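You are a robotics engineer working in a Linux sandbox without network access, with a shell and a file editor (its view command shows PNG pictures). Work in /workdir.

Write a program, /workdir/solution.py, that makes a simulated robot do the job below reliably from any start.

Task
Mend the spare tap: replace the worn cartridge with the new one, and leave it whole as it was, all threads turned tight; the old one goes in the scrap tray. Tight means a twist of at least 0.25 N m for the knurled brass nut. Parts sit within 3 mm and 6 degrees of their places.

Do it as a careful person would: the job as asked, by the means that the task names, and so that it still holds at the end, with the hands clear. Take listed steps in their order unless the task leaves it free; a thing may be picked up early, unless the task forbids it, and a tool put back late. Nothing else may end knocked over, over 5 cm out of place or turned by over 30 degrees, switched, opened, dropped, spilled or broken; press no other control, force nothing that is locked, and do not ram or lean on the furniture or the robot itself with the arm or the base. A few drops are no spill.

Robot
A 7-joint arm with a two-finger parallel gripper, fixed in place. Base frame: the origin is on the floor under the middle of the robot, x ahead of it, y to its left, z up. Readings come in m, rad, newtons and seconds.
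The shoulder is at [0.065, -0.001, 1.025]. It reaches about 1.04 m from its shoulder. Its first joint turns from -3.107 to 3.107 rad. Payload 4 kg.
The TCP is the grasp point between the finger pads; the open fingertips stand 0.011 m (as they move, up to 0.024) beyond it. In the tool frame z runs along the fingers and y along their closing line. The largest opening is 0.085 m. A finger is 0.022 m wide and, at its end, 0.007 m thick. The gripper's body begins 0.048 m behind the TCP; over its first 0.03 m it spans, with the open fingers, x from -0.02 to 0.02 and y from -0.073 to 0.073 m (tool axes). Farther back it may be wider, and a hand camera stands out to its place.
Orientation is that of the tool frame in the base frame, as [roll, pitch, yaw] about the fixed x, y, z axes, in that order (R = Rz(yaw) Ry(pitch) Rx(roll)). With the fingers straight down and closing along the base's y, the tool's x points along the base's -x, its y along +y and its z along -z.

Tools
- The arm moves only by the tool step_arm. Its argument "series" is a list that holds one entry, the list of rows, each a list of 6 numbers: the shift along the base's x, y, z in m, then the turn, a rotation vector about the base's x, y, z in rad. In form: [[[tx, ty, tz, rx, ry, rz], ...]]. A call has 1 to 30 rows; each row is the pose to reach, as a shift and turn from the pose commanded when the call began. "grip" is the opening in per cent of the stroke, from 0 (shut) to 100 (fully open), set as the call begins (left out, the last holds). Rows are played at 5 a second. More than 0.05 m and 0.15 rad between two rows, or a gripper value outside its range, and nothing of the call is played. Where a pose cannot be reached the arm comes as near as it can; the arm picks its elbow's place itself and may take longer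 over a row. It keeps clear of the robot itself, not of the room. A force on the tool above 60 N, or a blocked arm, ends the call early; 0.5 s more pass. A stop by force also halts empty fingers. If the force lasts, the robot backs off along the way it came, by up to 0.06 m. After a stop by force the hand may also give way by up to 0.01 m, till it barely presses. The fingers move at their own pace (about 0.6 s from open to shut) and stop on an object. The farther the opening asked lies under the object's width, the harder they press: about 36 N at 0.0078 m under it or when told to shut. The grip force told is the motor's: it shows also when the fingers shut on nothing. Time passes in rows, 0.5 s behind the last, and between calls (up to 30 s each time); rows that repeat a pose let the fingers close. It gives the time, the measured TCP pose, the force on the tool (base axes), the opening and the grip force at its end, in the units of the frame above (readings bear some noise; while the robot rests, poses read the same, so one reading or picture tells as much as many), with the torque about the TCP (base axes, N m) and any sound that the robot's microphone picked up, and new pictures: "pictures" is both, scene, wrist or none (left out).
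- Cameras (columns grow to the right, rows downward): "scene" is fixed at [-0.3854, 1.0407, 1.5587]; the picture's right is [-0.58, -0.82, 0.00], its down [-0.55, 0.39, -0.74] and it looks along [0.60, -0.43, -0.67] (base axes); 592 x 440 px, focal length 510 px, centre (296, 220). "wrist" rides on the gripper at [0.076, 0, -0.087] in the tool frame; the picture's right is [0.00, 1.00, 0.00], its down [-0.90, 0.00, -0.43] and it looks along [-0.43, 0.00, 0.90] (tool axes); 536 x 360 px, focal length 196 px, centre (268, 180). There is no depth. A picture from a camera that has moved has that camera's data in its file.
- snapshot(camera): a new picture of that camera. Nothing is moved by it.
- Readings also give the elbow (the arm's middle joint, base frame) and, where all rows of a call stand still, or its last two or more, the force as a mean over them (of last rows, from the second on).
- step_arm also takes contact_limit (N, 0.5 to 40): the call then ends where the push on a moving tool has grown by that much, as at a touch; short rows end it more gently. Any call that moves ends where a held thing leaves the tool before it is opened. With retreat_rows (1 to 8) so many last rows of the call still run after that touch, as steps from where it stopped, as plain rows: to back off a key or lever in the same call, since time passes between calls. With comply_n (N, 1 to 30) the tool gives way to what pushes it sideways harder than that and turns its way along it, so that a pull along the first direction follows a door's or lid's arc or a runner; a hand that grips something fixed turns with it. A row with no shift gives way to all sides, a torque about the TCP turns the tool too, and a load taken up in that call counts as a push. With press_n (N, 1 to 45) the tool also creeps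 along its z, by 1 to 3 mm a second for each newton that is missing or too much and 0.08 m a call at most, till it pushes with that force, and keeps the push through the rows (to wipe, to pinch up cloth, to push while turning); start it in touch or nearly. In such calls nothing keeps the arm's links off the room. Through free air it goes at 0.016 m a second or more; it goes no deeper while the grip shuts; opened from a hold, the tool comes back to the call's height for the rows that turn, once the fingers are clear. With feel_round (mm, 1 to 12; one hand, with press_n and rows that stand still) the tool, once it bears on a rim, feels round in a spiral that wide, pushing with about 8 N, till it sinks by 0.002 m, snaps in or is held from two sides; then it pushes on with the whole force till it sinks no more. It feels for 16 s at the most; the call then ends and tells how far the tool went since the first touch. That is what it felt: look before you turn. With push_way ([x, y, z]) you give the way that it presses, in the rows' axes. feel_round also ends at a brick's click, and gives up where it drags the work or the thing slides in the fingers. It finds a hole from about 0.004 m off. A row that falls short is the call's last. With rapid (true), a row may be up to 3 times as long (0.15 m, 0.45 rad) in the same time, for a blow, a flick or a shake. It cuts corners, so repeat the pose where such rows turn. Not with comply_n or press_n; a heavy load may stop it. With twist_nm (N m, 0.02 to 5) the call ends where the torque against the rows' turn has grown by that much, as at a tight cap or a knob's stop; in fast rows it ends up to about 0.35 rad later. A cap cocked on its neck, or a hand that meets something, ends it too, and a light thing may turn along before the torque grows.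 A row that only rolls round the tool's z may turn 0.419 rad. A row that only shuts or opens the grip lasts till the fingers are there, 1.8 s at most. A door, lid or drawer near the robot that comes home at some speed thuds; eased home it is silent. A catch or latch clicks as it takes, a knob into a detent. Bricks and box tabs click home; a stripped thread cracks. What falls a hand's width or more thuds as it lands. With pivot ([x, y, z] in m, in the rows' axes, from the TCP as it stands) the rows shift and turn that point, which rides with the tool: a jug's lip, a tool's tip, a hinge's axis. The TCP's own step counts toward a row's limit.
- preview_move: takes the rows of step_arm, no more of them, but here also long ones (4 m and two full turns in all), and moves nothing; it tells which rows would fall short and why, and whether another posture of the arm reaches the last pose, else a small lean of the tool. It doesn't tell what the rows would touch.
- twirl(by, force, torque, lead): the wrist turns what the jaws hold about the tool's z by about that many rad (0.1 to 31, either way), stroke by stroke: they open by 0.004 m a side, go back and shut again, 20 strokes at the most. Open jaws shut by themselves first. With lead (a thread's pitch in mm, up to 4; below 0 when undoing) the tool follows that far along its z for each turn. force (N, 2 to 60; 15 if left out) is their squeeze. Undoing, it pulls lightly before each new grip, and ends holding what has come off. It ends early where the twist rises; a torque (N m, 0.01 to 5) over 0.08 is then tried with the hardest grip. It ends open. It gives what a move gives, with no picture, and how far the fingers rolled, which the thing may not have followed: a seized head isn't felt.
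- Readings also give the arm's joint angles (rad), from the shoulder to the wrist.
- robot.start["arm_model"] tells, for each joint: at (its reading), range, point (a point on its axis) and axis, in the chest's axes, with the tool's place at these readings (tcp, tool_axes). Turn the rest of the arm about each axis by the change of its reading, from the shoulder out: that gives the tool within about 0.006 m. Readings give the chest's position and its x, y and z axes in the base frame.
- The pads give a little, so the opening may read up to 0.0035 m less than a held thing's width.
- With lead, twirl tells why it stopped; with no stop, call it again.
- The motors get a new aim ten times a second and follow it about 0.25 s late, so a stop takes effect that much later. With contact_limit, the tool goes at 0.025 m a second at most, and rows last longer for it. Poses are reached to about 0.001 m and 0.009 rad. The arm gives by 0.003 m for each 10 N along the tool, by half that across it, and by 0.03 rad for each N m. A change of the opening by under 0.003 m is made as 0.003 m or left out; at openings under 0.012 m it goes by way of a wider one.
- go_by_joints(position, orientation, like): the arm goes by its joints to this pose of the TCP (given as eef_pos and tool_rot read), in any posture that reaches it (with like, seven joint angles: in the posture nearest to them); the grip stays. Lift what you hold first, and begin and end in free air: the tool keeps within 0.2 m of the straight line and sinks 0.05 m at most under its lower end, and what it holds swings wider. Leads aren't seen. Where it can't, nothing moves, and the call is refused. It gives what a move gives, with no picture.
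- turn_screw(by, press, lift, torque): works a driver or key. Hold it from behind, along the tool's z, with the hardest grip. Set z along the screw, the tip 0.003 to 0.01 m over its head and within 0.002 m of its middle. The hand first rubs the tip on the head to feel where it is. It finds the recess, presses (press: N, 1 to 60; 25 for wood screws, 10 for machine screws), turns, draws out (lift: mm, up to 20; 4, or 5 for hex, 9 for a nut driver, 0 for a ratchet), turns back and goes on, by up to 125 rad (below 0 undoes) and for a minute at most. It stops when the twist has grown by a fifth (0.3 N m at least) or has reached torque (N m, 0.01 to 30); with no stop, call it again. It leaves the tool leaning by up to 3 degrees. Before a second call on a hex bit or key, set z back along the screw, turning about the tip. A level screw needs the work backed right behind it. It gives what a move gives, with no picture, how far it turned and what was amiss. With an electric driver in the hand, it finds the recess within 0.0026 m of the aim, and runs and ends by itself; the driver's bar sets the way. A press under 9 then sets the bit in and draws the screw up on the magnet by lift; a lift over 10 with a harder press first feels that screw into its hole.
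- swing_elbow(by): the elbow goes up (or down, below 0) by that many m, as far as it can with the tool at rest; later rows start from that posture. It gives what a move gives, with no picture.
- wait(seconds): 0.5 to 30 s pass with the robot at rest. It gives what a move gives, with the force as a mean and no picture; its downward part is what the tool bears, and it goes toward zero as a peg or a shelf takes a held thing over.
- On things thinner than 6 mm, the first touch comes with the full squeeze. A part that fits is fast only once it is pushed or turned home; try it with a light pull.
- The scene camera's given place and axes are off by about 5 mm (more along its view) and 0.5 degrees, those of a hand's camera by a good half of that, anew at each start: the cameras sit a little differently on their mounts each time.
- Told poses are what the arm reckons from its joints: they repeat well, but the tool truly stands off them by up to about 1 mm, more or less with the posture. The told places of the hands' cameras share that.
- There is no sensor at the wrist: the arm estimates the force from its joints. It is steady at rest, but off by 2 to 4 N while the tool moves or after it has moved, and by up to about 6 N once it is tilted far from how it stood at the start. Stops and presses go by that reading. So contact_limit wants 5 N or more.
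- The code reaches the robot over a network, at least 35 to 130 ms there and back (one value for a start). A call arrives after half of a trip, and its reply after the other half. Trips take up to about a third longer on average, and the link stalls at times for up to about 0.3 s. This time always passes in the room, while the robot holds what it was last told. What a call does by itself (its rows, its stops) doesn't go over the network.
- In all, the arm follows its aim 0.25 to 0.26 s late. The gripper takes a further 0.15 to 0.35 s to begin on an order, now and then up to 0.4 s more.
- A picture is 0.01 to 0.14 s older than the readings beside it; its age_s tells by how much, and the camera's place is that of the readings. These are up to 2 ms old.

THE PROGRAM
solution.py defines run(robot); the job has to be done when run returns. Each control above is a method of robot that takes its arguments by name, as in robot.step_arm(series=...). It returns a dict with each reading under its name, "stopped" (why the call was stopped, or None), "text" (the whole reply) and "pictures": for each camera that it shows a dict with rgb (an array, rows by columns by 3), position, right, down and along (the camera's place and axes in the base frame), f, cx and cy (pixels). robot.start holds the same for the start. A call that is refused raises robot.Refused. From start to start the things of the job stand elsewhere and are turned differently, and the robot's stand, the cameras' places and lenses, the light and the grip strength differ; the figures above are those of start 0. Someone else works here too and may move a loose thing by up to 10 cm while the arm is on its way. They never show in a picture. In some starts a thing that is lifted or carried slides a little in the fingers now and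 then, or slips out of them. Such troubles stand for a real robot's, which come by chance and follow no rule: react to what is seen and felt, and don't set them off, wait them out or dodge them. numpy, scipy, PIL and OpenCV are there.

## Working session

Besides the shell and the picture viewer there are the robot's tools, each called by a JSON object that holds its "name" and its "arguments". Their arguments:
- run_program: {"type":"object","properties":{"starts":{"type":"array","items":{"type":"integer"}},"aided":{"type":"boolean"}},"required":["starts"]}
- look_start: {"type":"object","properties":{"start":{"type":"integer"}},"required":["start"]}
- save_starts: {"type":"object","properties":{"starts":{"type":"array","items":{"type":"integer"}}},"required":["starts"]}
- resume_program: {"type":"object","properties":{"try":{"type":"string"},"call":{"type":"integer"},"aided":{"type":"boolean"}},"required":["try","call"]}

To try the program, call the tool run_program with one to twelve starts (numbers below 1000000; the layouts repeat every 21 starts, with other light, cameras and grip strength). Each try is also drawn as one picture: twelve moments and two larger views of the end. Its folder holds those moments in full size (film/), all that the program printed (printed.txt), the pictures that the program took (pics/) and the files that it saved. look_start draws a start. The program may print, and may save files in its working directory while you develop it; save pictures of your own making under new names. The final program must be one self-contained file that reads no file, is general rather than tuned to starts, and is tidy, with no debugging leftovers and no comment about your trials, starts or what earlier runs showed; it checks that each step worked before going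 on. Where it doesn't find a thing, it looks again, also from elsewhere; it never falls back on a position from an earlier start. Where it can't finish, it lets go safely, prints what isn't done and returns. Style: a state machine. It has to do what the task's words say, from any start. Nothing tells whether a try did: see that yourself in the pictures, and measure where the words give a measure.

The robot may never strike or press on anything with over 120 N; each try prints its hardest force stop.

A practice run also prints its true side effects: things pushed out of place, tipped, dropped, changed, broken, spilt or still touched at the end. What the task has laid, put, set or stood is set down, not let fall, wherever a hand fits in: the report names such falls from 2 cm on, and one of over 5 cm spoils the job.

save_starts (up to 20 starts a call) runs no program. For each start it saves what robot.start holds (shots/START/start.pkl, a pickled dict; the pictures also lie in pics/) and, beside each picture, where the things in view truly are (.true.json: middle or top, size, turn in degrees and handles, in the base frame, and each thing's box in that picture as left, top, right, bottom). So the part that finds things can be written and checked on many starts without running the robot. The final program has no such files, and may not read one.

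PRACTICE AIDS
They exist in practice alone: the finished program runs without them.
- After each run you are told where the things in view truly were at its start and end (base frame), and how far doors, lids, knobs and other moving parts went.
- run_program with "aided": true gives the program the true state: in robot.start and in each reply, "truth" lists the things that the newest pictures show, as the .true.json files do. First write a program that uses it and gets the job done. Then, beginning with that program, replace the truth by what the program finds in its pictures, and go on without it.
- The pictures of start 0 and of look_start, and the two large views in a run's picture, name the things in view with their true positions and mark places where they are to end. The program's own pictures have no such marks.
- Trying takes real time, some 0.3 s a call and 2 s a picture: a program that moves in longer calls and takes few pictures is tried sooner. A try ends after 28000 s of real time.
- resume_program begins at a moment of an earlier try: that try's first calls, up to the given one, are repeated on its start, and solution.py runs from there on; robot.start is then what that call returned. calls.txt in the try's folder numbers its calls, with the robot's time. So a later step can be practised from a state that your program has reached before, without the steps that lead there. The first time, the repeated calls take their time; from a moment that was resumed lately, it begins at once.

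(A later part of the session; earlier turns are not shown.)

```bash
cd /workdir; ls; wc -l dev.py; sed -n 1,420p dev.py
```

```text
aided1.py
aided2.py
collect.py
dev.py
dev_v1.py
dev_v2.py
dev_v3.py
dev_v4.py
dev_v5.py
dev_v6a.py
dev_v6b.py
drops.py
lib0.py
mont.py
pics
pk.py
pl.sh
restore.py
runs
shim.py
shots
solution.py
start0
tmp
vis.py
1670 dev.py
"""Mend the spare tap: take it apart, scrap the worn cartridge and rebuild it round the new one.

The job is a state machine (class Job). Things are found by matching their outlines and colours
in the wrist camera's pictures; seats are found by touch. Lengths are in m, angles in rad.
"""
import math
from collections import Counter
from contextlib import suppress
from copy import copy
from dataclasses import dataclass, field, replace
from enum import Enum, auto
from functools import partial
from itertools import chain, islice

import cv2
import numpy as np
from scipy.optimize import least_squares
from scipy.spatial.transform import Rotation

UP = np.array([0.0, 0.0, 1.0])
TABLE = 0.74                # height of the table top
CRUISE = TABLE + 0.23       # TCP height at which a held part clears the tap
SHOULDER = np.array([0.06, 0.0, 1.025])
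WRIST = 0.31                # from the TCP back to the wrist
REACH = 0.725               # from the shoulder to the wrist
STROKE = 0.085              # widest opening of the fingers
FINGERTIP = 0.023           # how far nearly shut fingers stand beyond the TCP
PITCH = 0.0015              # of the nut's thread
THREAD = 8 * math.pi        # turning from snug to off
TORQUES = 4 * (0.35,) + 3 * (0.3,)      # N m for the nut: over the 0.25 asked for, and less once the fingers slip
BOARD = 0.04                # thickness of the tap's board
BOARD_MIDDLE, BOARD_HALVES = np.array([.045, 0, 0]), np.array([.12, .065])      # from the tap's axis, x along the spout
APPROACH = 0.05             # the last stretch of the hand's way to a part, which runs along the fingers
STEEPEST = 1.2              # lean of the hand at which its body still clears the table
CROWDED = 0.015             # with less room than this the hand feels its way down
CERTAIN = 0.42              # score of a match that ends a search
SURE = 0.30                 # from which a match is believed
LIKELY = 0.24               # from which it is worth a closer look
FAINT = 0.18                # and from which it confirms what is already known
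NEARBY = 0.015              # how far round its known place a close look searches for a thing


class Mishap(Exception):
    """A step went wrong; the job can go on after a fresh look."""


class Stuck(Exception):
    """The job cannot go on."""


# ---------------------------------------------------------------- shapes of the tap and its parts

@dataclass(frozen=True, eq=False)
class Shape:
    """A thing described about its axis, with heights counted from its foot."""
    drums: tuple = ()       # solid cylinders: radius, bottom, top
    rings: tuple = ()       # circular edges: radius, height
    colours: tuple = ()     # circles on coloured faces: colour, radius, height
    lines: tuple = ()       # straight edges, x pointing ahead: two ends
    axes: np.ndarray = field(default_factory=lambda: np.eye(3))     # how it is turned and
    foot: np.ndarray = field(default_factory=lambda: np.zeros(3))   # shifted from its anchor

    def raised(self, by):
        return Shape(tuple((r, low + by, high + by) for r, low, high in self.drums),
                     tuple((r, z + by) for r, z in self.rings),
                     tuple((name, r, z + by) for name, r, z in self.colours),
                     tuple((a + by * UP, b + by * UP) for a, b in self.lines))

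    def under(self, top):
        """This shape with another on it, whose colours are the ones that show."""
        return Shape(self.drums + top.drums, self.rings + top.rings, top.colours, self.lines + top.lines)

    def turned(self, axes, pivot=0.0):
        """This shape with the given axes, anchored on its own axis at the height pivot."""
        return replace(self, axes=axes, foot=-pivot * axes[:, 2])

    @property
    def top(self):
        return max(z for _, z in self.rings)

    def curves(self, spacing):
        return [circle(r, z, spacing) for r, z in self.rings] + [segment(a, b, spacing) for a, b in self.lines]

    def cloud(self):
        """Points of all its edges, given from the anchor."""
        return self.foot + np.vstack([points for points, _ in self.curves(.008)]) @ self.axes.T

    def showing(self, points, eye):
        """Which of its own points are not behind one of its drums, for an eye given from its anchor."""
        ray = (eye - self.foot) @ self.axes - points + 1e-9
        nearest = -(points * ray)[:, :2].sum(1) / (ray[:, :2] ** 2).sum(1)
        behind = np.zeros(len(points), bool)
        for radius, low, high in self.drums:
            ends = [np.maximum((z - points[:, 2]) / ray[:, 2], 0) for z in (low + .0003, high - .0012)]
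            enter, leave = np.sort(ends, axis=0)
            passing = points + ray * np.clip(nearest, enter, leave)[:, None]
            behind |= (leave > 0) & (np.hypot(passing[:, 0], passing[:, 1]) < radius - .0003)
        return ~behind

    def outline(self, eye, spacing=.002):
        """Points and tangents of the edges and silhouettes that an eye sees, all given from the anchor."""
        pieces = self.curves(spacing)
        own_eye = (eye - self.foot) @ self.axes
        away, bearing = math.hypot(*own_eye[:2]), heading_of(own_eye)
        for radius, low, high in self.drums:
            for side in (-1, 1) if away > 1.3 * radius else ():
                foot = radius * ahead(bearing + side * math.acos(radius / away))
                foreshortened = np.linalg.norm(own_eye - high * UP) / away
                pieces.append(segment(foot + low * UP, foot + high * UP, spacing * foreshortened))
        points, tangents = (np.vstack(x) for x in zip(*pieces))
        seen = self.showing(points, eye)
        return self.foot + points[seen] @ self.axes.T, tangents[seen] @ self.axes.T

    def patches(self, eye):
        """The coloured faces that an eye sees, as a colour and points."""
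        for name, radius, z in self.colours:
            points = circle(radius, z, radius / 2)[0]
            points = points[self.showing(points, eye)]
            if len(points):
                yield name, self.foot + points @ self.axes.T


@dataclass(frozen=True, eq=False)
class Part:
    name: str
    shape: Shape            # its looks from above, leaving out the lever's handle
    whole: Shape            # and from any side
    width: float
    seat: float             # height of its foot over the table when it is home on the tap
    grip: float             # height of the TCP over its foot when it is held upright
    waist: float            # how far its middle is from its foot
    proud: float = 0.0      # how far it rests above its seat until it is pressed or screwed home
    squeeze: float = 0.0    # opening to ask for when gripping it
    room: float = 0.018     # extra opening with which the fingers go round it
    press_gap: float = 0.0  # opening with which the fingertips press it home, if it snaps on
    tips: float = math.pi   # the greatest tilt at which it can come to rest and look different
    standing: Shape = None  # its looks on the table, if its side mirrors the wood too well to be seen

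    @property
    def height(self):
        return self.shape.top


def mirrored(x0, z0, x1, z1, y):
    return tuple(((x0, side, z0), (x1, side, z1)) for side in (-y, y))


CARTRIDGE = Shape(((.0174, 0, .038), (.0123, .038, .046), (.006, .046, .071)),
                  ((.0174, 0), (.0174, .038), (.0123, .046), (.006, .071)))
BROWN_CARTRIDGE = replace(CARTRIDGE, colours=(('ivory', .003, .071), ('ivory', .006, .064)))
BLUE_CARTRIDGE = replace(CARTRIDGE, colours=(('blue', .0175, .024), ('blue', .015, .038), ('blue', .009, .046)))
RING = Shape(((.018, 0, .004),), ((.018, .001), (.018, .004), (.013, .004)), (('red', .0155, .004),))
NUT_TOP = Shape(((.0243, 0, .029),), ((.0243, 0), (.0243, .029), (.0125, .0298)),
                (('brass', .016, .0298), ('brass', .021, .0298)))
NUT_SIDE = NUT_TOP.under(Shape(rings=((.021, 0),), colours=(('brass', .0244, .015), ('brass', .017, 0))))
DOME_TOP = Shape(((.028, 0, .0365), (.0245, .0365, .0415)), ((.028, 0), (.028, .0365), (.0105, .043)),
                 (('grey', .015, .043), ('grey', .02, .043)))
DOME_CAP = Shape(rings=((.027, .038), (.0105, .043)), colours=DOME_TOP.colours)
DOME_SIDE = DOME_TOP.under(Shape(rings=((.0255, 0),)))
HUB_TOP = Shape(rings=((.01775, .025), (.006, .0255)), colours=(('dot', .0035, .0255), ('grey', .012, .025)))
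HUB = Shape(((.022, 0, .020), (.01775, .020, .025)), ((.022, 0), (.022, .020))).under(HUB_TOP)
HANDLE = Shape(lines=mirrored(.028, .0235, .080, .032, .006))
HUB_SIDE = HUB.under(HANDLE).under(Shape(rings=((.0065, 0),), colours=HUB.colours + (('grey', .014, 0),)))

NEW = Part('new cartridge', BLUE_CARTRIDGE, BLUE_CARTRIDGE, width=.0347, seat=.104, grip=.053, waist=.021, tips=2.1)
WORN = replace(NEW, name='worn cartridge', shape=BROWN_CARTRIDGE, whole=BROWN_CARTRIDGE)
WASHER = Part('washer', RING, RING, width=.036, seat=.142, grip=.0235, waist=.002, squeeze=.033, room=.009, tips=1.6)
NUT = Part('nut', NUT_TOP, NUT_SIDE, width=.0485, seat=.1207, grip=.0253, waist=.016, proud=.006)
DOME = Part('dome', DOME_TOP, DOME_SIDE, width=.056, seat=.118, grip=.037, waist=.019, proud=.0015, press_gap=.022,
            standing=DOME_CAP)
LEVER = Part('lever', HUB, HUB_SIDE, width=.044, seat=.161, grip=.025, waist=.012, proud=.0015, press_gap=.014)
BODY = Shape(((.026, BOARD, .120), (.021, .120, .132)), ((.026, .120), (.021, .132), (.01775, .132)))
SPOUT = Shape(lines=mirrored(.04, .083, .14, .118, .011) + mirrored(-.07, BOARD, .15, BOARD, .064)
              + (((-.075, -.06, BOARD), (-.075, .06, BOARD)),))
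AS_FOUND = [WORN, WASHER, NUT, DOME, LEVER]
MENDED = [NEW, WASHER, NUT, DOME, LEVER]


def tap_shape(stack, proud=0.0):
    """The tap with these parts on it, the last of them by proud above its seat."""
    shape = BODY
    for part in stack:
        shape = shape.under(part.shape.raised(part.seat + proud * (part is stack[-1])))
    return shape


# ---------------------------------------------------------------- geometry

def wrap(angle):
    return (angle + math.pi) % (2 * math.pi) - math.pi


def ahead(heading):
    return np.array([math.cos(heading), math.sin(heading), 0.0])


def at_height(point, z):
    return np.array([point[0], point[1], z])


def apart(a, b):
    """Level distance."""
    return np.linalg.norm((a - b)[..., :2], axis=-1)


def heading_of(way):
    return math.atan2(way[1], way[0])


def azimuth(point):
    return heading_of(point - SHOULDER)


def spin(angle):
    return np.array([ahead(angle), ahead(angle + math.pi / 2), UP]).T


def frame(heading, lean=0.0):
    """Tool axes with the camera's side toward heading and the fingers leaning that way from straight down."""
    cos, sin = math.cos(lean), math.sin(lean)
    return spin(heading) @ [[cos, 0, sin], [0, -1, 0], [sin, 0, -cos]]


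def lookout(direction):
    """The place of the TCP from which the wrist camera oversees the table."""
    return at_height(SHOULDER + .43 * ahead(direction), TABLE + .37)


def wrist_offset(point, heading, lean):
    return point - WRIST * frame(heading, lean)[:, 2] - SHOULDER


def within_reach(point, heading, lean=0.0):
    """The point, drawn toward the robot as far as the arm needs it."""
    wrist = wrist_offset(point, heading, lean)
    excess = 1 - math.sqrt(REACH ** 2 - wrist[2] ** 2) / math.hypot(*wrist[:2])
    return point - max(excess, 0) * at_height(wrist, 0)


def strain(point, heading, lean):
    """How near a pose brings the elbow and the wrist to their ends, or the wrist to flipping over; 0 if far."""
    upper_arm, forearm = .421, .314
    wrist = wrist_offset(point, heading, lean)
    stretch = np.linalg.norm(wrist)
    droop = math.acos(np.clip((forearm ** 2 + stretch ** 2 - upper_arm ** 2) / (2 * forearm * stretch), -1, 1))
    slope = math.asin(wrist[2] / stretch) - droop
    along = math.cos(slope) * ahead(azimuth(SHOULDER + wrist)) + math.sin(slope) * UP
    bend = math.acos(np.clip(along @ frame(heading, lean)[:, 2], -1, 1))
    return 5 * max(stretch - .70, .31 - stretch, 0) + .3 * max(bend - 1.8, 0) + .04 * max(.5 - bend, 0)


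def hand(gap):
    """The hand, its camera and the wrist as balls in the tool's frame: middles and radii."""
    side, tip = gap / 2, math.sqrt(.0575 ** 2 - (gap / 2 - .0055) ** 2) - .033
    balls = [(x, side + .0035, tip - back, .0035) for x in (-.008, .008) for back in (.003, .013, .023)]
    balls += [(x, side + out, tip - back, .009) for x in (-.009, .009) for out, back in ((.006, .039), (.022, .05))]
    balls += [(0, .05, -.066, .021), (0, .017, -.073, .026), (.076, .025, -.08, .028)]
    balls += [(0, 0, -back, .05) for back in (.115, .16, .21, .26, .31)]
    balls = np.array([(x, way * y, z, radius) for x, y, z, radius in balls for way in (-1, 1)])
    return balls[:, :3], balls[:, 3]


def way_out(tool):
    """Stations of the hand's way from a part: back along the fingers and then straight up."""
    back = -APPROACH * tool[:, 2]
    return np.vstack([np.outer([0, 1 / 3, 2 / 3], back), back + np.outer([0, .025, .05, .08, .12], UP)])[:, None]


def beyond(*excesses):
    """The distance from a solid, given how far a point is outside it in each of its directions."""
    return np.sqrt(sum(np.maximum(x, 0) ** 2 for x in excesses)) + np.minimum(np.max(excesses, 0), 0)


def off_segment(points, a, b):
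    """The offsets of points from the segment a-b, taken from where it passes nearest as seen from above."""
    along, offset = b - a, points - a
    share = (offset * along)[..., :2].sum(-1) / ((along * along)[..., :2].sum(-1) + 1e-12)
    return offset - share.clip(0, 1)[..., None] * along


def from_segment(points, a, b):
    """Level distance of points from the segment a-b."""
    return apart(off_segment(points, a, b), 0)


def circle(radius, z, spacing):
    """Points and tangents."""
    a = np.linspace(0, 2 * math.pi, max(8, int(2 * math.pi * radius / spacing)), endpoint=False)
    return np.c_[radius * np.cos(a), radius * np.sin(a), np.full(len(a), z)], np.c_[-np.sin(a), np.cos(a), 0 * a]


def post(foot, radius, height):
    """Points round the two ends of an upright cylinder."""
    return foot + np.vstack([circle(radius, z, radius / 2)[0] for z in (0, height)])


def segment(a, b, spacing):
    """Points and tangents."""
    along = np.subtract(b, a)
    length = np.linalg.norm(along)
    n = max(2, int(length / spacing))
    return a + np.outer((np.arange(n) + .5) / n, along), np.tile(along / length, (n, 1))


# ---------------------------------------------------------------- seeing

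def ramp(x, zero, one):
    return np.clip((x - zero) / (one - zero), 0, 1)


def sample(image, pixels):
    """The image's values at any array of pixel positions; zero outside it."""
    flat = np.ascontiguousarray(pixels.reshape(-1, 2), 'f4')
    padded = np.pad(flat, ((0, -len(flat) % 1024), (0, 0))).reshape(-1, 1024, 2)
    values = cv2.remap(image, padded, None, cv2.INTER_LINEAR).reshape(-1, *image.shape[2:])
    return values[:len(flat)].reshape(pixels.shape[:-1] + image.shape[2:])


def white_balance(picture):
    """What to add to the logarithms of red, green and blue to give the table's wood its usual colour."""
    r, g, b = np.log(cv2.GaussianBlur(picture['rgb'].astype('f4'), (0, 0), 1) + 4).transpose(2, 0, 1)
    wood = (r - b > .45) & (r - g < .6) & (g > 3.9)
    if wood.mean() < .02:
        return np.zeros(3)
    return np.array([.27 - np.median((r - g)[wood]), 0, np.median((g - b)[wood]) - .42])


@dataclass
class Match:
    score: float
    point: np.ndarray       # where the shape's anchor is


class Camera:
    """A picture's projection, with a correction of the camera's mount (shift and turn in its own axes)."""

    def __init__(self, picture, mount):
        axes = np.c_[picture['right'], picture['down'], picture['along']]
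        self.eye = np.array(picture['position']) + axes @ mount[:3]
        self.axes = axes @ Rotation.from_rotvec(mount[3:]).as_matrix()
        self.focal = picture['f']
        self.centre = np.array([picture['cx'], picture['cy']]) - .5

    def project(self, points):
        local = (points - self.eye) @ self.axes
        return self.centre + self.focal * local[..., :2] / np.maximum(local[..., 2:], 1e-3)


class View(Camera):
    """A picture prepared for matching shapes in it."""

    def __init__(self, picture, mount, balance):
        super().__init__(picture, mount)
        self.picture = picture
        rgb = cv2.GaussianBlur(picture['rgb'].astype('f4'), (0, 0), .7)
        brightness = cv2.GaussianBlur(rgb, (0, 0), 5).mean(2, keepdims=True) + 20
        gx, gy = (cv2.Scharr(rgb, -1, *way) / (32 * brightness) for way in ((1, 0), (0, 1)))
        self.gradients = np.dstack([(gx * gx).sum(2), (gx * gy).sum(2), (gy * gy).sum(2)])
        r, g, b = (np.log(rgb + 4) + balance.astype('f4')).transpose(2, 0, 1)
        self.colours = {
            'red': ramp(r - g, .5, .8) * ramp(g - b, .5, .3),
            'blue': ramp(b - r, .3, .7),
            'brass': np.maximum(ramp(g - b, .7, 1.05), ramp(rgb[..., 1], 200, 240)),
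            'grey': ramp(np.abs(r - b), .55, .3),
            'ivory': ramp(np.abs(r - g - .09), .13, .06) * ramp(np.abs(g - b - .25), .15, .07),
            'dot': np.maximum(ramp(r - g, .25, .5) * ramp(g - b, .35, .2), ramp(b - r, .15, .45)),
            'wood': ramp(r - b, .2, .6) * ramp(r - g, .6, .5) * ramp(g, 3.4, 3.7),
        }

    def softened(self):
        """This view with broader edges, for rough matches."""
        view = copy(self)
        view.gradients = cv2.GaussianBlur(self.gradients, (0, 0), 1)
        return view

    def shows(self, points):
        """Which points are in the picture and not behind the open fingers."""
        x, y = np.moveaxis((self.project(points) - self.centre) / self.centre, -1, 0)
        return (np.abs(x) < .97) & (y > -.95) & (y < np.where(np.abs(x) < .19, .6, .2))

    def clear_of(self, clouds):
        """A map that is 0 on the convex hulls of the given clouds of points and 1 elsewhere."""
        clear = np.ones(self.gradients.shape[:2], 'f4')
        for points in clouds:
            if self.shows(points).any():
                cv2.fillConvexPoly(clear, cv2.convexHull(self.project(points).round().astype('i4')), 0)
        return cv2.erode(clear, np.ones((5, 5)))

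    def new_edges(self, earlier):
        """A map of the edges that an earlier view from the same place did not have (0 to 1)."""
        square = at_height(self.eye, TABLE + BOARD / 2) + circle(.1, 0, .1)[0][:8:2]
        warp = cv2.getPerspectiveTransform(*(view.project(square).astype('f4') for view in (earlier, self)))
        now, then = (np.sqrt(view.gradients[..., 0] + view.gradients[..., 2]) for view in (self, earlier))
        then = cv2.warpPerspective(then, warp, now.shape[::-1], borderMode=cv2.BORDER_REPLICATE)
        return ramp(now - cv2.dilate(then, np.ones((3, 3))), .015, .07)

    def colour(self, name, points):
        return sample(self.colours[name], self.project(points))

    def wood_round(self, point):
        """The share of wood that shows a hand's width round a point."""
        return self.colour('wood', point + circle(.11, 0, .02)[0]).mean()

    def normals(self, points, tangents):
        pixels = self.project(points)
        along = self.project(points + 1e-4 * tangents) - pixels
        return pixels, along[..., ::-1] * [-1, 1] / np.maximum(np.linalg.norm(along, axis=-1, keepdims=True), 1e-9)

    def edges(self, pixels, normals):
        """The contrast across the normals, and how much that looks like an edge running this way (0 to 1)."""
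        xx, xy, yy = np.moveaxis(sample(self.gradients, pixels), -1, 0)
        nx, ny = normals[..., 0], normals[..., 1]
        across = np.maximum(nx * nx * xx + 2 * nx * ny * xy + ny * ny * yy, 0)
        clean = np.maximum(np.sqrt(across) - np.sqrt(np.maximum(xx + yy - across, 0)), 0)
        return np.sqrt(across), clean / (clean + .05)

    def nearest_edges(self, points, tangents, slack):
        """For each outline point the edge beside it: its pixel, its normal and its weight."""
        pixels, normals = self.normals(points, tangents)
        offsets = np.arange(-4, 4.1, .5)
```

```bash
cd /workdir; sed -n 420,860p dev.py
```

```text
        offsets = np.arange(-4, 4.1, .5)
        contrast, likeness = self.edges(pixels[:, None] + offsets[:, None] * normals[:, None], normals[:, None])
        before, middle, after = contrast[:, :-2], contrast[:, 1:-1], contrast[:, 2:]
        peak = (middle > before) & (middle >= after)
        where = offsets[1:-1] + peak * .25 * (after - before) / np.maximum(2 * middle - before - after, 1e-9)
        weight = peak * likeness[:, 1:-1] * np.exp(-.5 * (where / slack) ** 2)
        best = np.arange(len(points)), weight.argmax(1)
        return pixels + where[best][:, None] * normals, normals, weight[best]

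    def tint(self, shape, anchors):
        """For each place of the anchor, how well the shape's coloured faces show their colours (0.4 to 1)."""
        mirrors_wood = ('grey', 'dot') if abs(shape.axes[2, 2]) < .4 else ()
        shares = [np.full(len(anchors), .65) if name in mirrors_wood
                  else self.colour(name, anchors[:, None] + points).mean(1)
                  for name, points in shape.patches(self.eye - anchors.mean(0))]
        return .4 + .6 * np.mean(shares, 0) if shares else np.ones(len(anchors))

    def match(self, shape, anchor, play):
        """Fit a shape that is very near anchor, at a height that is known to about play."""
        shift, (score,) = align([(self, *shape.outline(self.eye - anchor))], lambda q: (anchor + q, np.eye(3)),
                                (.005, .005, play))
        return Match(score * self.tint(shape, anchor + shift[None])[0], anchor + shift)

    def rough_scores(self, shape, anchors, spacing):
        """How well a shape fits at each of several anchors that are close together."""
        points, tangents = shape.outline(self.eye - anchors.mean(0), spacing)
        pixels, normals = self.normals(anchors.mean(0) + points, tangents)
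        shifts = self.project(anchors) - self.project(anchors.mean(0))
        return self.edges(pixels + shifts[:, None], normals)[1].mean(1) * self.tint(shape, anchors)

    def scan(self, shape, centre, reach):
        """The likeliest places of a shape within reach of centre, as a rough score and an anchor."""
        step = 1.4 * (self.eye[2] - centre[2] - shape.top) / self.focal
        n = int(reach / step) + 1
        grid = centre + step * np.dstack([*np.mgrid[-n:n + 1, -n:n + 1], np.zeros((2 * n + 1, 2 * n + 1))])
        scores = np.zeros(grid.shape[:2], 'f4')
        for i in range(0, len(grid), 32):
            for j in range(0, len(grid), 32):
                tile = np.s_[i:i + 32, j:j + 32]
                anchors = grid[tile].reshape(-1, 3)
                if reach > NEARBY and self.wood_round(anchors.mean(0)) < .1:
                    continue
                tint = self.tint(shape, anchors)
                if reach <= NEARBY or tint.max() > .49:
                    points, tangents = shape.outline(self.eye - anchors.mean(0), 4 * step)
                    likeness = self.edges(*self.normals(anchors[:, None] + points, tangents))[1].mean(1)
                    scores[tile] = (likeness * tint).reshape(scores[tile].shape)
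        peaks = np.argwhere(scores == cv2.dilate(scores, np.ones((5, 5))))
        return [(scores[i, j], grid[i, j]) for i, j in peaks[np.argsort(-scores[tuple(peaks.T)])[:6]]]

    def search(self, shape, centre, reach, play):
        """The best match of a shape within reach of centre."""
        return max((self.match(shape, anchor, play) for _, anchor in self.scan(shape, centre, reach)),
                   key=lambda found: found.score)

    def heading(self, shape, foot, around=0.0, span=math.pi):
        """The turn about its axis at which a shape of straight edges fits best."""
        angles = around + np.arange(-span, span, .006)
        turns = Rotation.from_rotvec(np.outer(angles, UP)).as_matrix().transpose(0, 2, 1)
        points, tangents = shape.outline(self.eye - foot, .003)
        scores = self.edges(*self.normals(foot + points @ turns, tangents @ turns))[1].mean(1)
        return angles[np.convolve(scores, np.ones(5), 'same').argmax()]

    def tray(self):
        """The corners of the red tray's rim, or None."""
        cell = .004
        xs = np.arange(-.6, .6, cell)
        grid = at_height(self.eye, TABLE + .025) + np.dstack([*np.meshgrid(xs, xs), np.zeros((len(xs), len(xs)))])
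        red = cv2.morphologyEx((self.colour('red', grid) > .4).astype('u1'), cv2.MORPH_OPEN, np.ones((3, 3)))
        for blob in sorted(cv2.findContours(red, cv2.RETR_EXTERNAL, cv2.CHAIN_APPROX_SIMPLE)[0],
                           key=cv2.contourArea, reverse=True):
            box = cv2.minAreaRect(blob)
            if .085 < min(box[1]) * cell < .14 and .115 < max(box[1]) * cell < .175:
                return grid[0, 0] + cell * np.c_[cv2.boxPoints(box), np.zeros(4)]
        return None


def align(sights, pose, spread):
    """Draw outlines onto the edges of pictures; returns the parameters and each sight's score.

    A sight is a view with the points and tangents of the outline in it.
    pose maps parameters, which start at zero and may vary by about spread, to an origin and axes.
    """
    q, spread = np.zeros(len(spread)), np.array(spread)
    for slack in (2, 1.5, 1.2, 1, .8, .8, .7, .7, .7):
        poses = [pose(q)] + [pose(q + .01 * step) for step in np.diag(spread)]
        stiffness, pull, scores = np.eye(len(q)), q / spread, []
        for view, points, tangents in sights:
            posed = np.array([origin + points @ axes.T for origin, axes in poses])
            targets, normals, weight = view.nearest_edges(posed[0], tangents @ poses[0][1].T, slack)
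            misses = ((view.project(posed) - targets) * normals).sum(-1)
            slope = (misses[1:] - misses[0]) / .01
            stiffness, pull = stiffness + slope * weight / 2 @ slope.T, pull + slope * weight / 2 @ misses[0]
            scores.append(weight.mean())
        q = q - spread * np.linalg.solve(stiffness, pull)
    return q, scores


@dataclass
class Rest:
    """How a loose part rests."""
    foot: np.ndarray
    axes: np.ndarray = field(default_factory=lambda: np.eye(3))     # x runs along the lever's handle
    score: float = 0.0

    @property
    def tilt(self):
        return math.acos(np.clip(self.axes[2, 2], -1, 1))

    def middle(self, part):
        return self.foot + part.waist * self.axes[:, 2]

    def cloud(self, part):
        return self.foot + part.whole.turned(self.axes).cloud()


def find_standing(view, part, centre, reach, credit=lambda point: 1):
    """The likeliest place near centre at which a part stands upright; credit weighs the places."""
    shape = part.standing or part.shape
    matches = [view.match(shape, anchor, .002 if part in (NEW, WORN) else .001)
               for _, anchor in view.scan(shape, centre, reach)]
    rest = max((Rest(found.point, score=found.score * credit(found.point)) for found in matches),
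               key=lambda rest: rest.score)
    if part is LEVER:
        rest.axes = spin(view.heading(HANDLE, rest.foot))
    return rest


def attitudes(steepest):
    """Axes whose z points every way up to a tilt."""
    for tilt in np.arange(0, steepest + .01, math.pi / 12):
        for heading in np.linspace(0, 2 * math.pi, max(1, round(24 * math.sin(tilt))), endpoint=False):
            yield Rotation.from_euler('ZY', [heading, tilt]).as_matrix()


def refine(views, shape, waist, rest, sway=.15):
    """The pose near a given one in which a shape fits all the views best; its tilt may be off by about sway."""
    for _ in range(2):
        middle, start = rest.foot + waist * rest.axes[:, 2], shape.turned(rest.axes, waist)
        q, scores = align([(view, *start.outline(view.eye - middle, .003)) for view in views],
                          lambda q: (middle + q[:3], Rotation.from_rotvec(q[3:]).as_matrix()),
                          (.005, .005, .005, sway, sway, .15))
        axes = Rotation.from_rotvec(q[3:]).as_matrix() @ rest.axes
        foot = middle + q[:3] - waist * axes[:, 2]
        rest = Rest(foot, axes, np.mean([score * view.tint(shape.turned(axes), foot[None])[0]
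                                         for view, score in zip(views, scores)]))
    return rest


def levelled(views, part, rest):
    """The upright pose that fits nearly as well as a slightly tilted one, else the pose as it is."""
    if rest.tilt > .35:
        return rest
    level = Rest(rest.middle(part) - part.waist * UP, spin(heading_of(rest.axes[:, 0])))
    level = refine(views, part.whole, part.waist, level, sway=1e-6)
    if level.score < .85 * rest.score and rest.tilt > .13:
        return rest
    return Rest(level.foot, spin(heading_of(level.axes[:, 0])), max(level.score, rest.score))


def handle_poses(views, hub, credit):
    """The poses of the whole lever that go with a pose of its hub, for the hub either way up."""
    for axes in (hub.axes, hub.axes * [1, -1, -1]):
        foot = hub.middle(LEVER) - LEVER.waist * axes[:, 2]
        rests = filter(credit, (Rest(foot, axes @ spin(twist)) for twist in np.arange(0, 2 * math.pi, .07)))
        yield from sorted(rests, key=lambda rest: -sum(view.rough_scores(HANDLE.turned(rest.axes), foot[None], .005)[0]
                                                       for view in views))[:1]


def find_anyhow(views, part, centre, credit):
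    """The likeliest pose of a part whose middle is within 2 cm of centre; credit weighs the poses."""
    soft, body = [view.softened() for view in views], replace(part.whole, lines=())
    grid = centre + .004 * np.mgrid[-5:6, -5:6, -5:6].reshape(3, -1).T
    rough = []
    for axes in attitudes(part.tips):
        shape = body.turned(axes, part.waist)
        anchors = grid[grid[:, 2] + shape.cloud()[:, 2].min() > TABLE - .006]
        if len(anchors):
            scores = sum(view.rough_scores(shape, anchors, .005) for view in soft)
            rough.append(Rest(anchors[scores.argmax()] + shape.foot, axes, scores.max()))
    rough = sorted(rough[1:-1], key=lambda rest: -rest.score)[:11] + [rough[0], rough[-1]]
    rests = [refine(views, body, part.waist, rest) for rest in rough]
    if part is LEVER:
        rests = [refine(views, part.whole, part.waist, rest)
                 for hub in rests for rest in handle_poses(soft, hub, credit)]
    rests = (levelled(views, part, rest) for rest in rests)
    return max((replace(rest, score=rest.score * credit(rest)) for rest in rests), key=lambda rest: rest.score,
               default=Rest(centre))


def changed_places(views, earlier_views, part, cells, known):
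    """The places over cells where something like the part has turned up, likeliest first, but for known clouds."""
    places = np.vstack([cells + height * UP for height in (.004, .014, .026, .042, .056)])
    votes, voters = 0, .7
    for view, earlier in zip(views, earlier_views):
        news, clear = view.new_edges(earlier), view.clear_of(known)
        colour = part.shape.colours[0][0]
        if colour in ('red', 'blue', 'brass'):
            news = news * (.3 + .7 * cv2.dilate(view.colours[colour], np.ones((3, 3))))
        blur = .012 * view.focal / (view.eye[2] - TABLE)
        news, clear = (sample(cv2.GaussianBlur(x, (0, 0), blur), view.project(places)) for x in (news * clear, clear))
        weight = clear * view.shows(places)
        votes, voters = votes + weight * np.sqrt(news / (clear + .05)), voters + weight
    votes /= voters
    while votes.max() > .2:
        place = places[votes.argmax()]
        yield place
        votes *= apart(places, place) > .035


@dataclass
class Hold:
    """How a part sits in the fingers, and how it will rest when set down with the tool leaning by lean."""
    foot: np.ndarray        # the point of its support under it then, in the tool's frame
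    lean: float = 0.0
    twist: float = 0.0      # the part's heading less the tool's
    toppled: bool = False   # it did not stand upright when it was taken

    @property
    def fit_for_tap(self):
        return self.lean < .2 and not self.toppled

    @property
    def play(self):
        """By how much the foot may be off."""
        return .015 if self.toppled else .007

    @property
    def axes(self):
        return frame(0, self.lean).T @ spin(self.twist)

    def shifted(self, change):
        """After a shift in the tool's frame and a lean and twist about the middle of the pads."""
        pads = np.array([0, 0, .012])
        turn = frame(0, self.lean + change[3]).T @ frame(0, self.lean)
        return Hold(pads + change[:3] + turn @ (self.foot - pads), self.lean + change[3], self.twist + change[4])

    def tcp(self, foot, heading):
        """Where the TCP must be for the part to rest at foot."""
        return foot - frame(heading, self.lean) @ self.foot


def measure_hold(view, part, guess, tcp, tool):
    """The part's pose in the fingers, starting from a guess, and the fit's score."""
    shape = part.shape.under(HANDLE) if part is LEVER else part.shape
    spread = (.002, .0007, .002, .04, .08 if part is LEVER else 1e-6)
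    fits = []
    for x, z in ((0, 0), (0, .003), (.002, 0), (-.002, 0), (0, .006), (0, -.003)):
        start = guess.shifted([x, 0, z, 0, 0])

        def pose(change):
            hold = start.shifted(change)
            return tcp + tool @ hold.foot, tool @ hold.axes

        origin, axes = pose(np.zeros(5))
        points, tangents = shape.outline((view.eye - origin) @ axes, .0015)
        local = start.foot + points @ start.axes.T
        clear = (np.abs(local[:, 1]) < part.width / 2 - .003) | (np.abs(local[:, 2] - .008) > .018)
        change, (score,) = align([(view, points[clear], tangents[clear])], pose, spread)
        fits.append((start.shifted(change), score))
    return max(fits, key=lambda fit: fit[1])


def fit_mount(views, tap, play):
    """The tap's axis and the camera's mount on which all views of the whole tap agree, or None."""
    middle = (LEVER.seat + LEVER.height) * UP
    hubs = [view.match(HUB_TOP.raised(LEVER.seat), view.search(tap_shape(AS_FOUND), tap, NEARBY, play).point, play)
            for view in views]
    sights = [(view.picture, view.project(hub.point + middle)) for view, hub in zip(views, hubs) if hub.score > .2]
    if len(sights) < len(views) - 1:
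        return None

    def misfit(x):
        misses = [Camera(picture, x[2:]).project(at_height(x, TABLE) + middle) - pixel for picture, pixel in sights]
        return np.r_[np.concatenate(misses) / .25, x[2:] / [.002, .002, .004, .005, .005, .005]]

    fit = least_squares(misfit, np.r_[tap[:2], np.zeros(6)], x_scale=.001)
    return (at_height(fit.x, TABLE), fit.x[2:]) if np.abs(fit.fun).max() < 5 else None


# ---------------------------------------------------------------- moving

class Arm:
    """The robot's calls, keeping track of the commanded pose."""

    def __init__(self, robot):
        self.robot = robot
        self.load = None        # the part that ought to be in the fingers
        self.load_gap = 0.0
        self.heard = ''
        self.fell_short = False  # of a pose, since it last took its posture
        self.take_reading(robot.start)
        self.sync()

    def take_reading(self, reply):
        self.reply = reply
        self.tcp = np.array(reply['eef_pos'], float)
        self.tool = Rotation.from_euler('xyz', reply['tool_rot']).as_matrix()
        self.wrist_bend, self.wrist_roll = reply['joint angles'][5:7]
        self.heard += ''.join(line for line in reply['text'].splitlines() if line.startswith('heard'))

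    def sync(self):
        """Take the measured pose for the commanded one."""
        self.point, self.axes = self.tcp, self.tool
        rough = azimuth(self.tcp) + self.wrist_roll
        self.heading = rough + wrap(math.atan2(self.tool[0, 1], -self.tool[1, 1]) - rough)
        self.lean = math.atan2(self.tool[2, 0], -self.tool[2, 2])

    def pinches(self):
        return self.reply['finger_gap'] > .005 and self.reply['finger_force'] > 4

    def holds_load(self):
        return self.load is not None and self.pinches() and self.reply['finger_gap'] > self.load_gap - .003

    def play(self, rows, gap=None, **options):
        """Play rows; returns whether they ended at a touch that was asked for."""
        if gap is not None:
            options['grip'] = float(np.clip(100 * gap / STROKE, 0, 100))
        self.take_reading(self.robot.step_arm(series=[[list(map(float, row)) for row in rows]], **options))
        stopped = self.reply['stopped']
        if self.load and not self.holds_load():
            raise Mishap(f'the {self.load.name} slipped out of the fingers')
        if stopped and 'contact_limit' not in options:
            raise Mishap(f'the arm was stopped: {stopped}')
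        return bool(stopped)

    def move(self, point=None, heading=None, lean=None, step=.04, hold=0, **options):
        """Go straight to a pose; returns whether a touch ended the move."""
        start = np.r_[self.point, self.heading, self.lean]
        goal = np.r_[self.point if point is None else point, self.heading if heading is None else heading,
                     self.lean if lean is None else lean]
        way = goal - start
        n = max(1, math.ceil(max(np.linalg.norm(way[:3]) / step, np.abs(way[3:]).sum() / .12)))
        poses = list(np.linspace(start, goal, n + 1)[1:]) + [goal] * hold
        while poses:
            batch, poses = poses[:24], poses[24:]
            rows = [np.r_[pose[:3] - self.point, Rotation.from_matrix(frame(*pose[3:]) @ self.axes.T).as_rotvec()]
                    for pose in batch]
            if np.linalg.norm(rows[0][3:]) > .14:
                rows.insert(0, rows[0] / 2)
            if self.play(rows, **options):
                self.point = start[:3] + way[:3] * ((self.tcp - start[:3]) @ way[:3]) / (way[:3] @ way[:3])
                return True
            self.point, (self.heading, self.lean) = batch[-1][:3], batch[-1][3:]
            self.axes = frame(self.heading, self.lean)
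            if 'out of reach' in self.reply['text']:
                self.fell_short = True
                self.sync()
        return False

    def move_exactly(self, point, heading=None, lean=None, **options):
        """Go to a pose in free air and correct what the arm falls short of it."""
        heading, lean = self.heading if heading is None else heading, self.lean if lean is None else lean
        self.move(point, heading, lean, hold=1, **options)
        for _ in range(2):
            if np.linalg.norm(self.tcp - point) < .0005 and np.abs(self.tool - frame(heading, lean)).max() < .005:
                break
            self.sync()
            self.move(point, heading, lean, hold=1)
        if np.linalg.norm(self.tcp - point) > .003:
            raise Mishap('the arm does not reach its aim')

    def touch(self, point, force=6):
        """Go slowly toward a point; returns whether something was met."""
        return self.move(point, step=.003, contact_limit=force)

    def feel_for_hole(self):
        """Move a held part round on the rim that it bears on till it sinks in."""
        self.take_reading(self.robot.step_arm(series=[[[0.0] * 6] * 5], press_n=8, feel_round=4))
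        self.sync()

    def rise(self, z=CRUISE):
        """Straight up as far as the arm's reach allows, then up and inward."""
        for level in (TABLE + .10, z):
            if self.point[2] < min(level, z) - .002:
                self.move(within_reach(at_height(self.point, min(level, z)), self.heading, self.lean))

    def go_over(self, point, heading, lean=0.0, gap=None):
        """Go to where a pose is straight below, over the top of everything; returns the heading taken for it."""
        heading = azimuth(point) + wrap(heading - azimuth(point))
        for first in (True, False):
            if apart(point, self.point) > .02 or abs(heading - self.heading) + abs(lean - self.lean) > .2:
                self.rise()
                self.move(within_reach(at_height(point, max(point[2], CRUISE)), heading, lean), heading, lean, gap=gap)
            if not (first and lean < .2 and self.wrist_bend < 0):
                break
            self.straighten_up()
        return heading

    def travel(self, point, heading, lean=0.0, gap=None):
        """Go to a pose, or as near as the arm reaches, over the top of everything."""
        point = within_reach(point, heading, lean)
        self.move(point, self.go_over(point, heading, lean, gap), lean, hold=1, gap=gap)

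    def straighten_up(self):
        """Take the usual posture again, as leaning far may have flipped the wrist or swung the elbow."""
        self.rise()
        self.move(lookout(azimuth(self.point)))
        self.take_posture(azimuth(self.point))

    def take_posture(self, direction):
        """Go by the joints to the lookout, in the elbow-up posture that all the work is done in."""
        for lean in (.5, .7, .3):
            with suppress(self.robot.Refused):
                self.take_reading(self.robot.go_by_joints(
                    position=lookout(direction).tolist(), like=[direction, .6, 0, 1.2, 0, 1.3, 0],
                    orientation=Rotation.from_matrix(frame(direction, lean)).as_euler('xyz').tolist()))
                break
        self.fell_short = False
        self.sync()

    def roll(self, angle, rise=0.0, gap=None):
        """Turn the upright tool about its axis, anticlockwise from above; a new opening is set first."""
        n = max(1, math.ceil(abs(angle) / .22))
        rows = np.outer(np.arange(1, n + 1) / n, [0, 0, rise, 0, 0, angle])
        self.play([np.zeros(6)] * (0 if gap is None else 3) + list(rows), gap)
        self.point, self.heading = self.point + rise * UP, self.heading + angle
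        self.axes = spin(angle) @ self.axes
        if 'out of reach' in self.reply['text']:
            self.sync()

    def twirl(self, angle, torque):
        """Screw the nut on by at most angle; returns after what angle it took the torque, or None."""
        self.take_reading(self.robot.twirl(by=angle, force=30, torque=torque, lead=1000 * PITCH))
        self.sync()
        return abs(self.reply['fingers rolled']) if 'rose to the torque' in (self.reply['stopped'] or '') else None

    def set_gap(self, gap):
        self.load = None
        self.play([np.zeros(6)], gap)

    def grasp(self, part, tolerance=.003):
        self.set_gap(part.squeeze)
        if not self.pinches() or abs(self.reply['finger_gap'] - part.width) > tolerance:
            raise Mishap(f'the fingers missed the {part.name}')
        self.load, self.load_gap = part, min(part.width, self.reply['finger_gap'])

    def picture(self):
        return self.robot.snapshot(camera='wrist')['pictures']['wrist']
```

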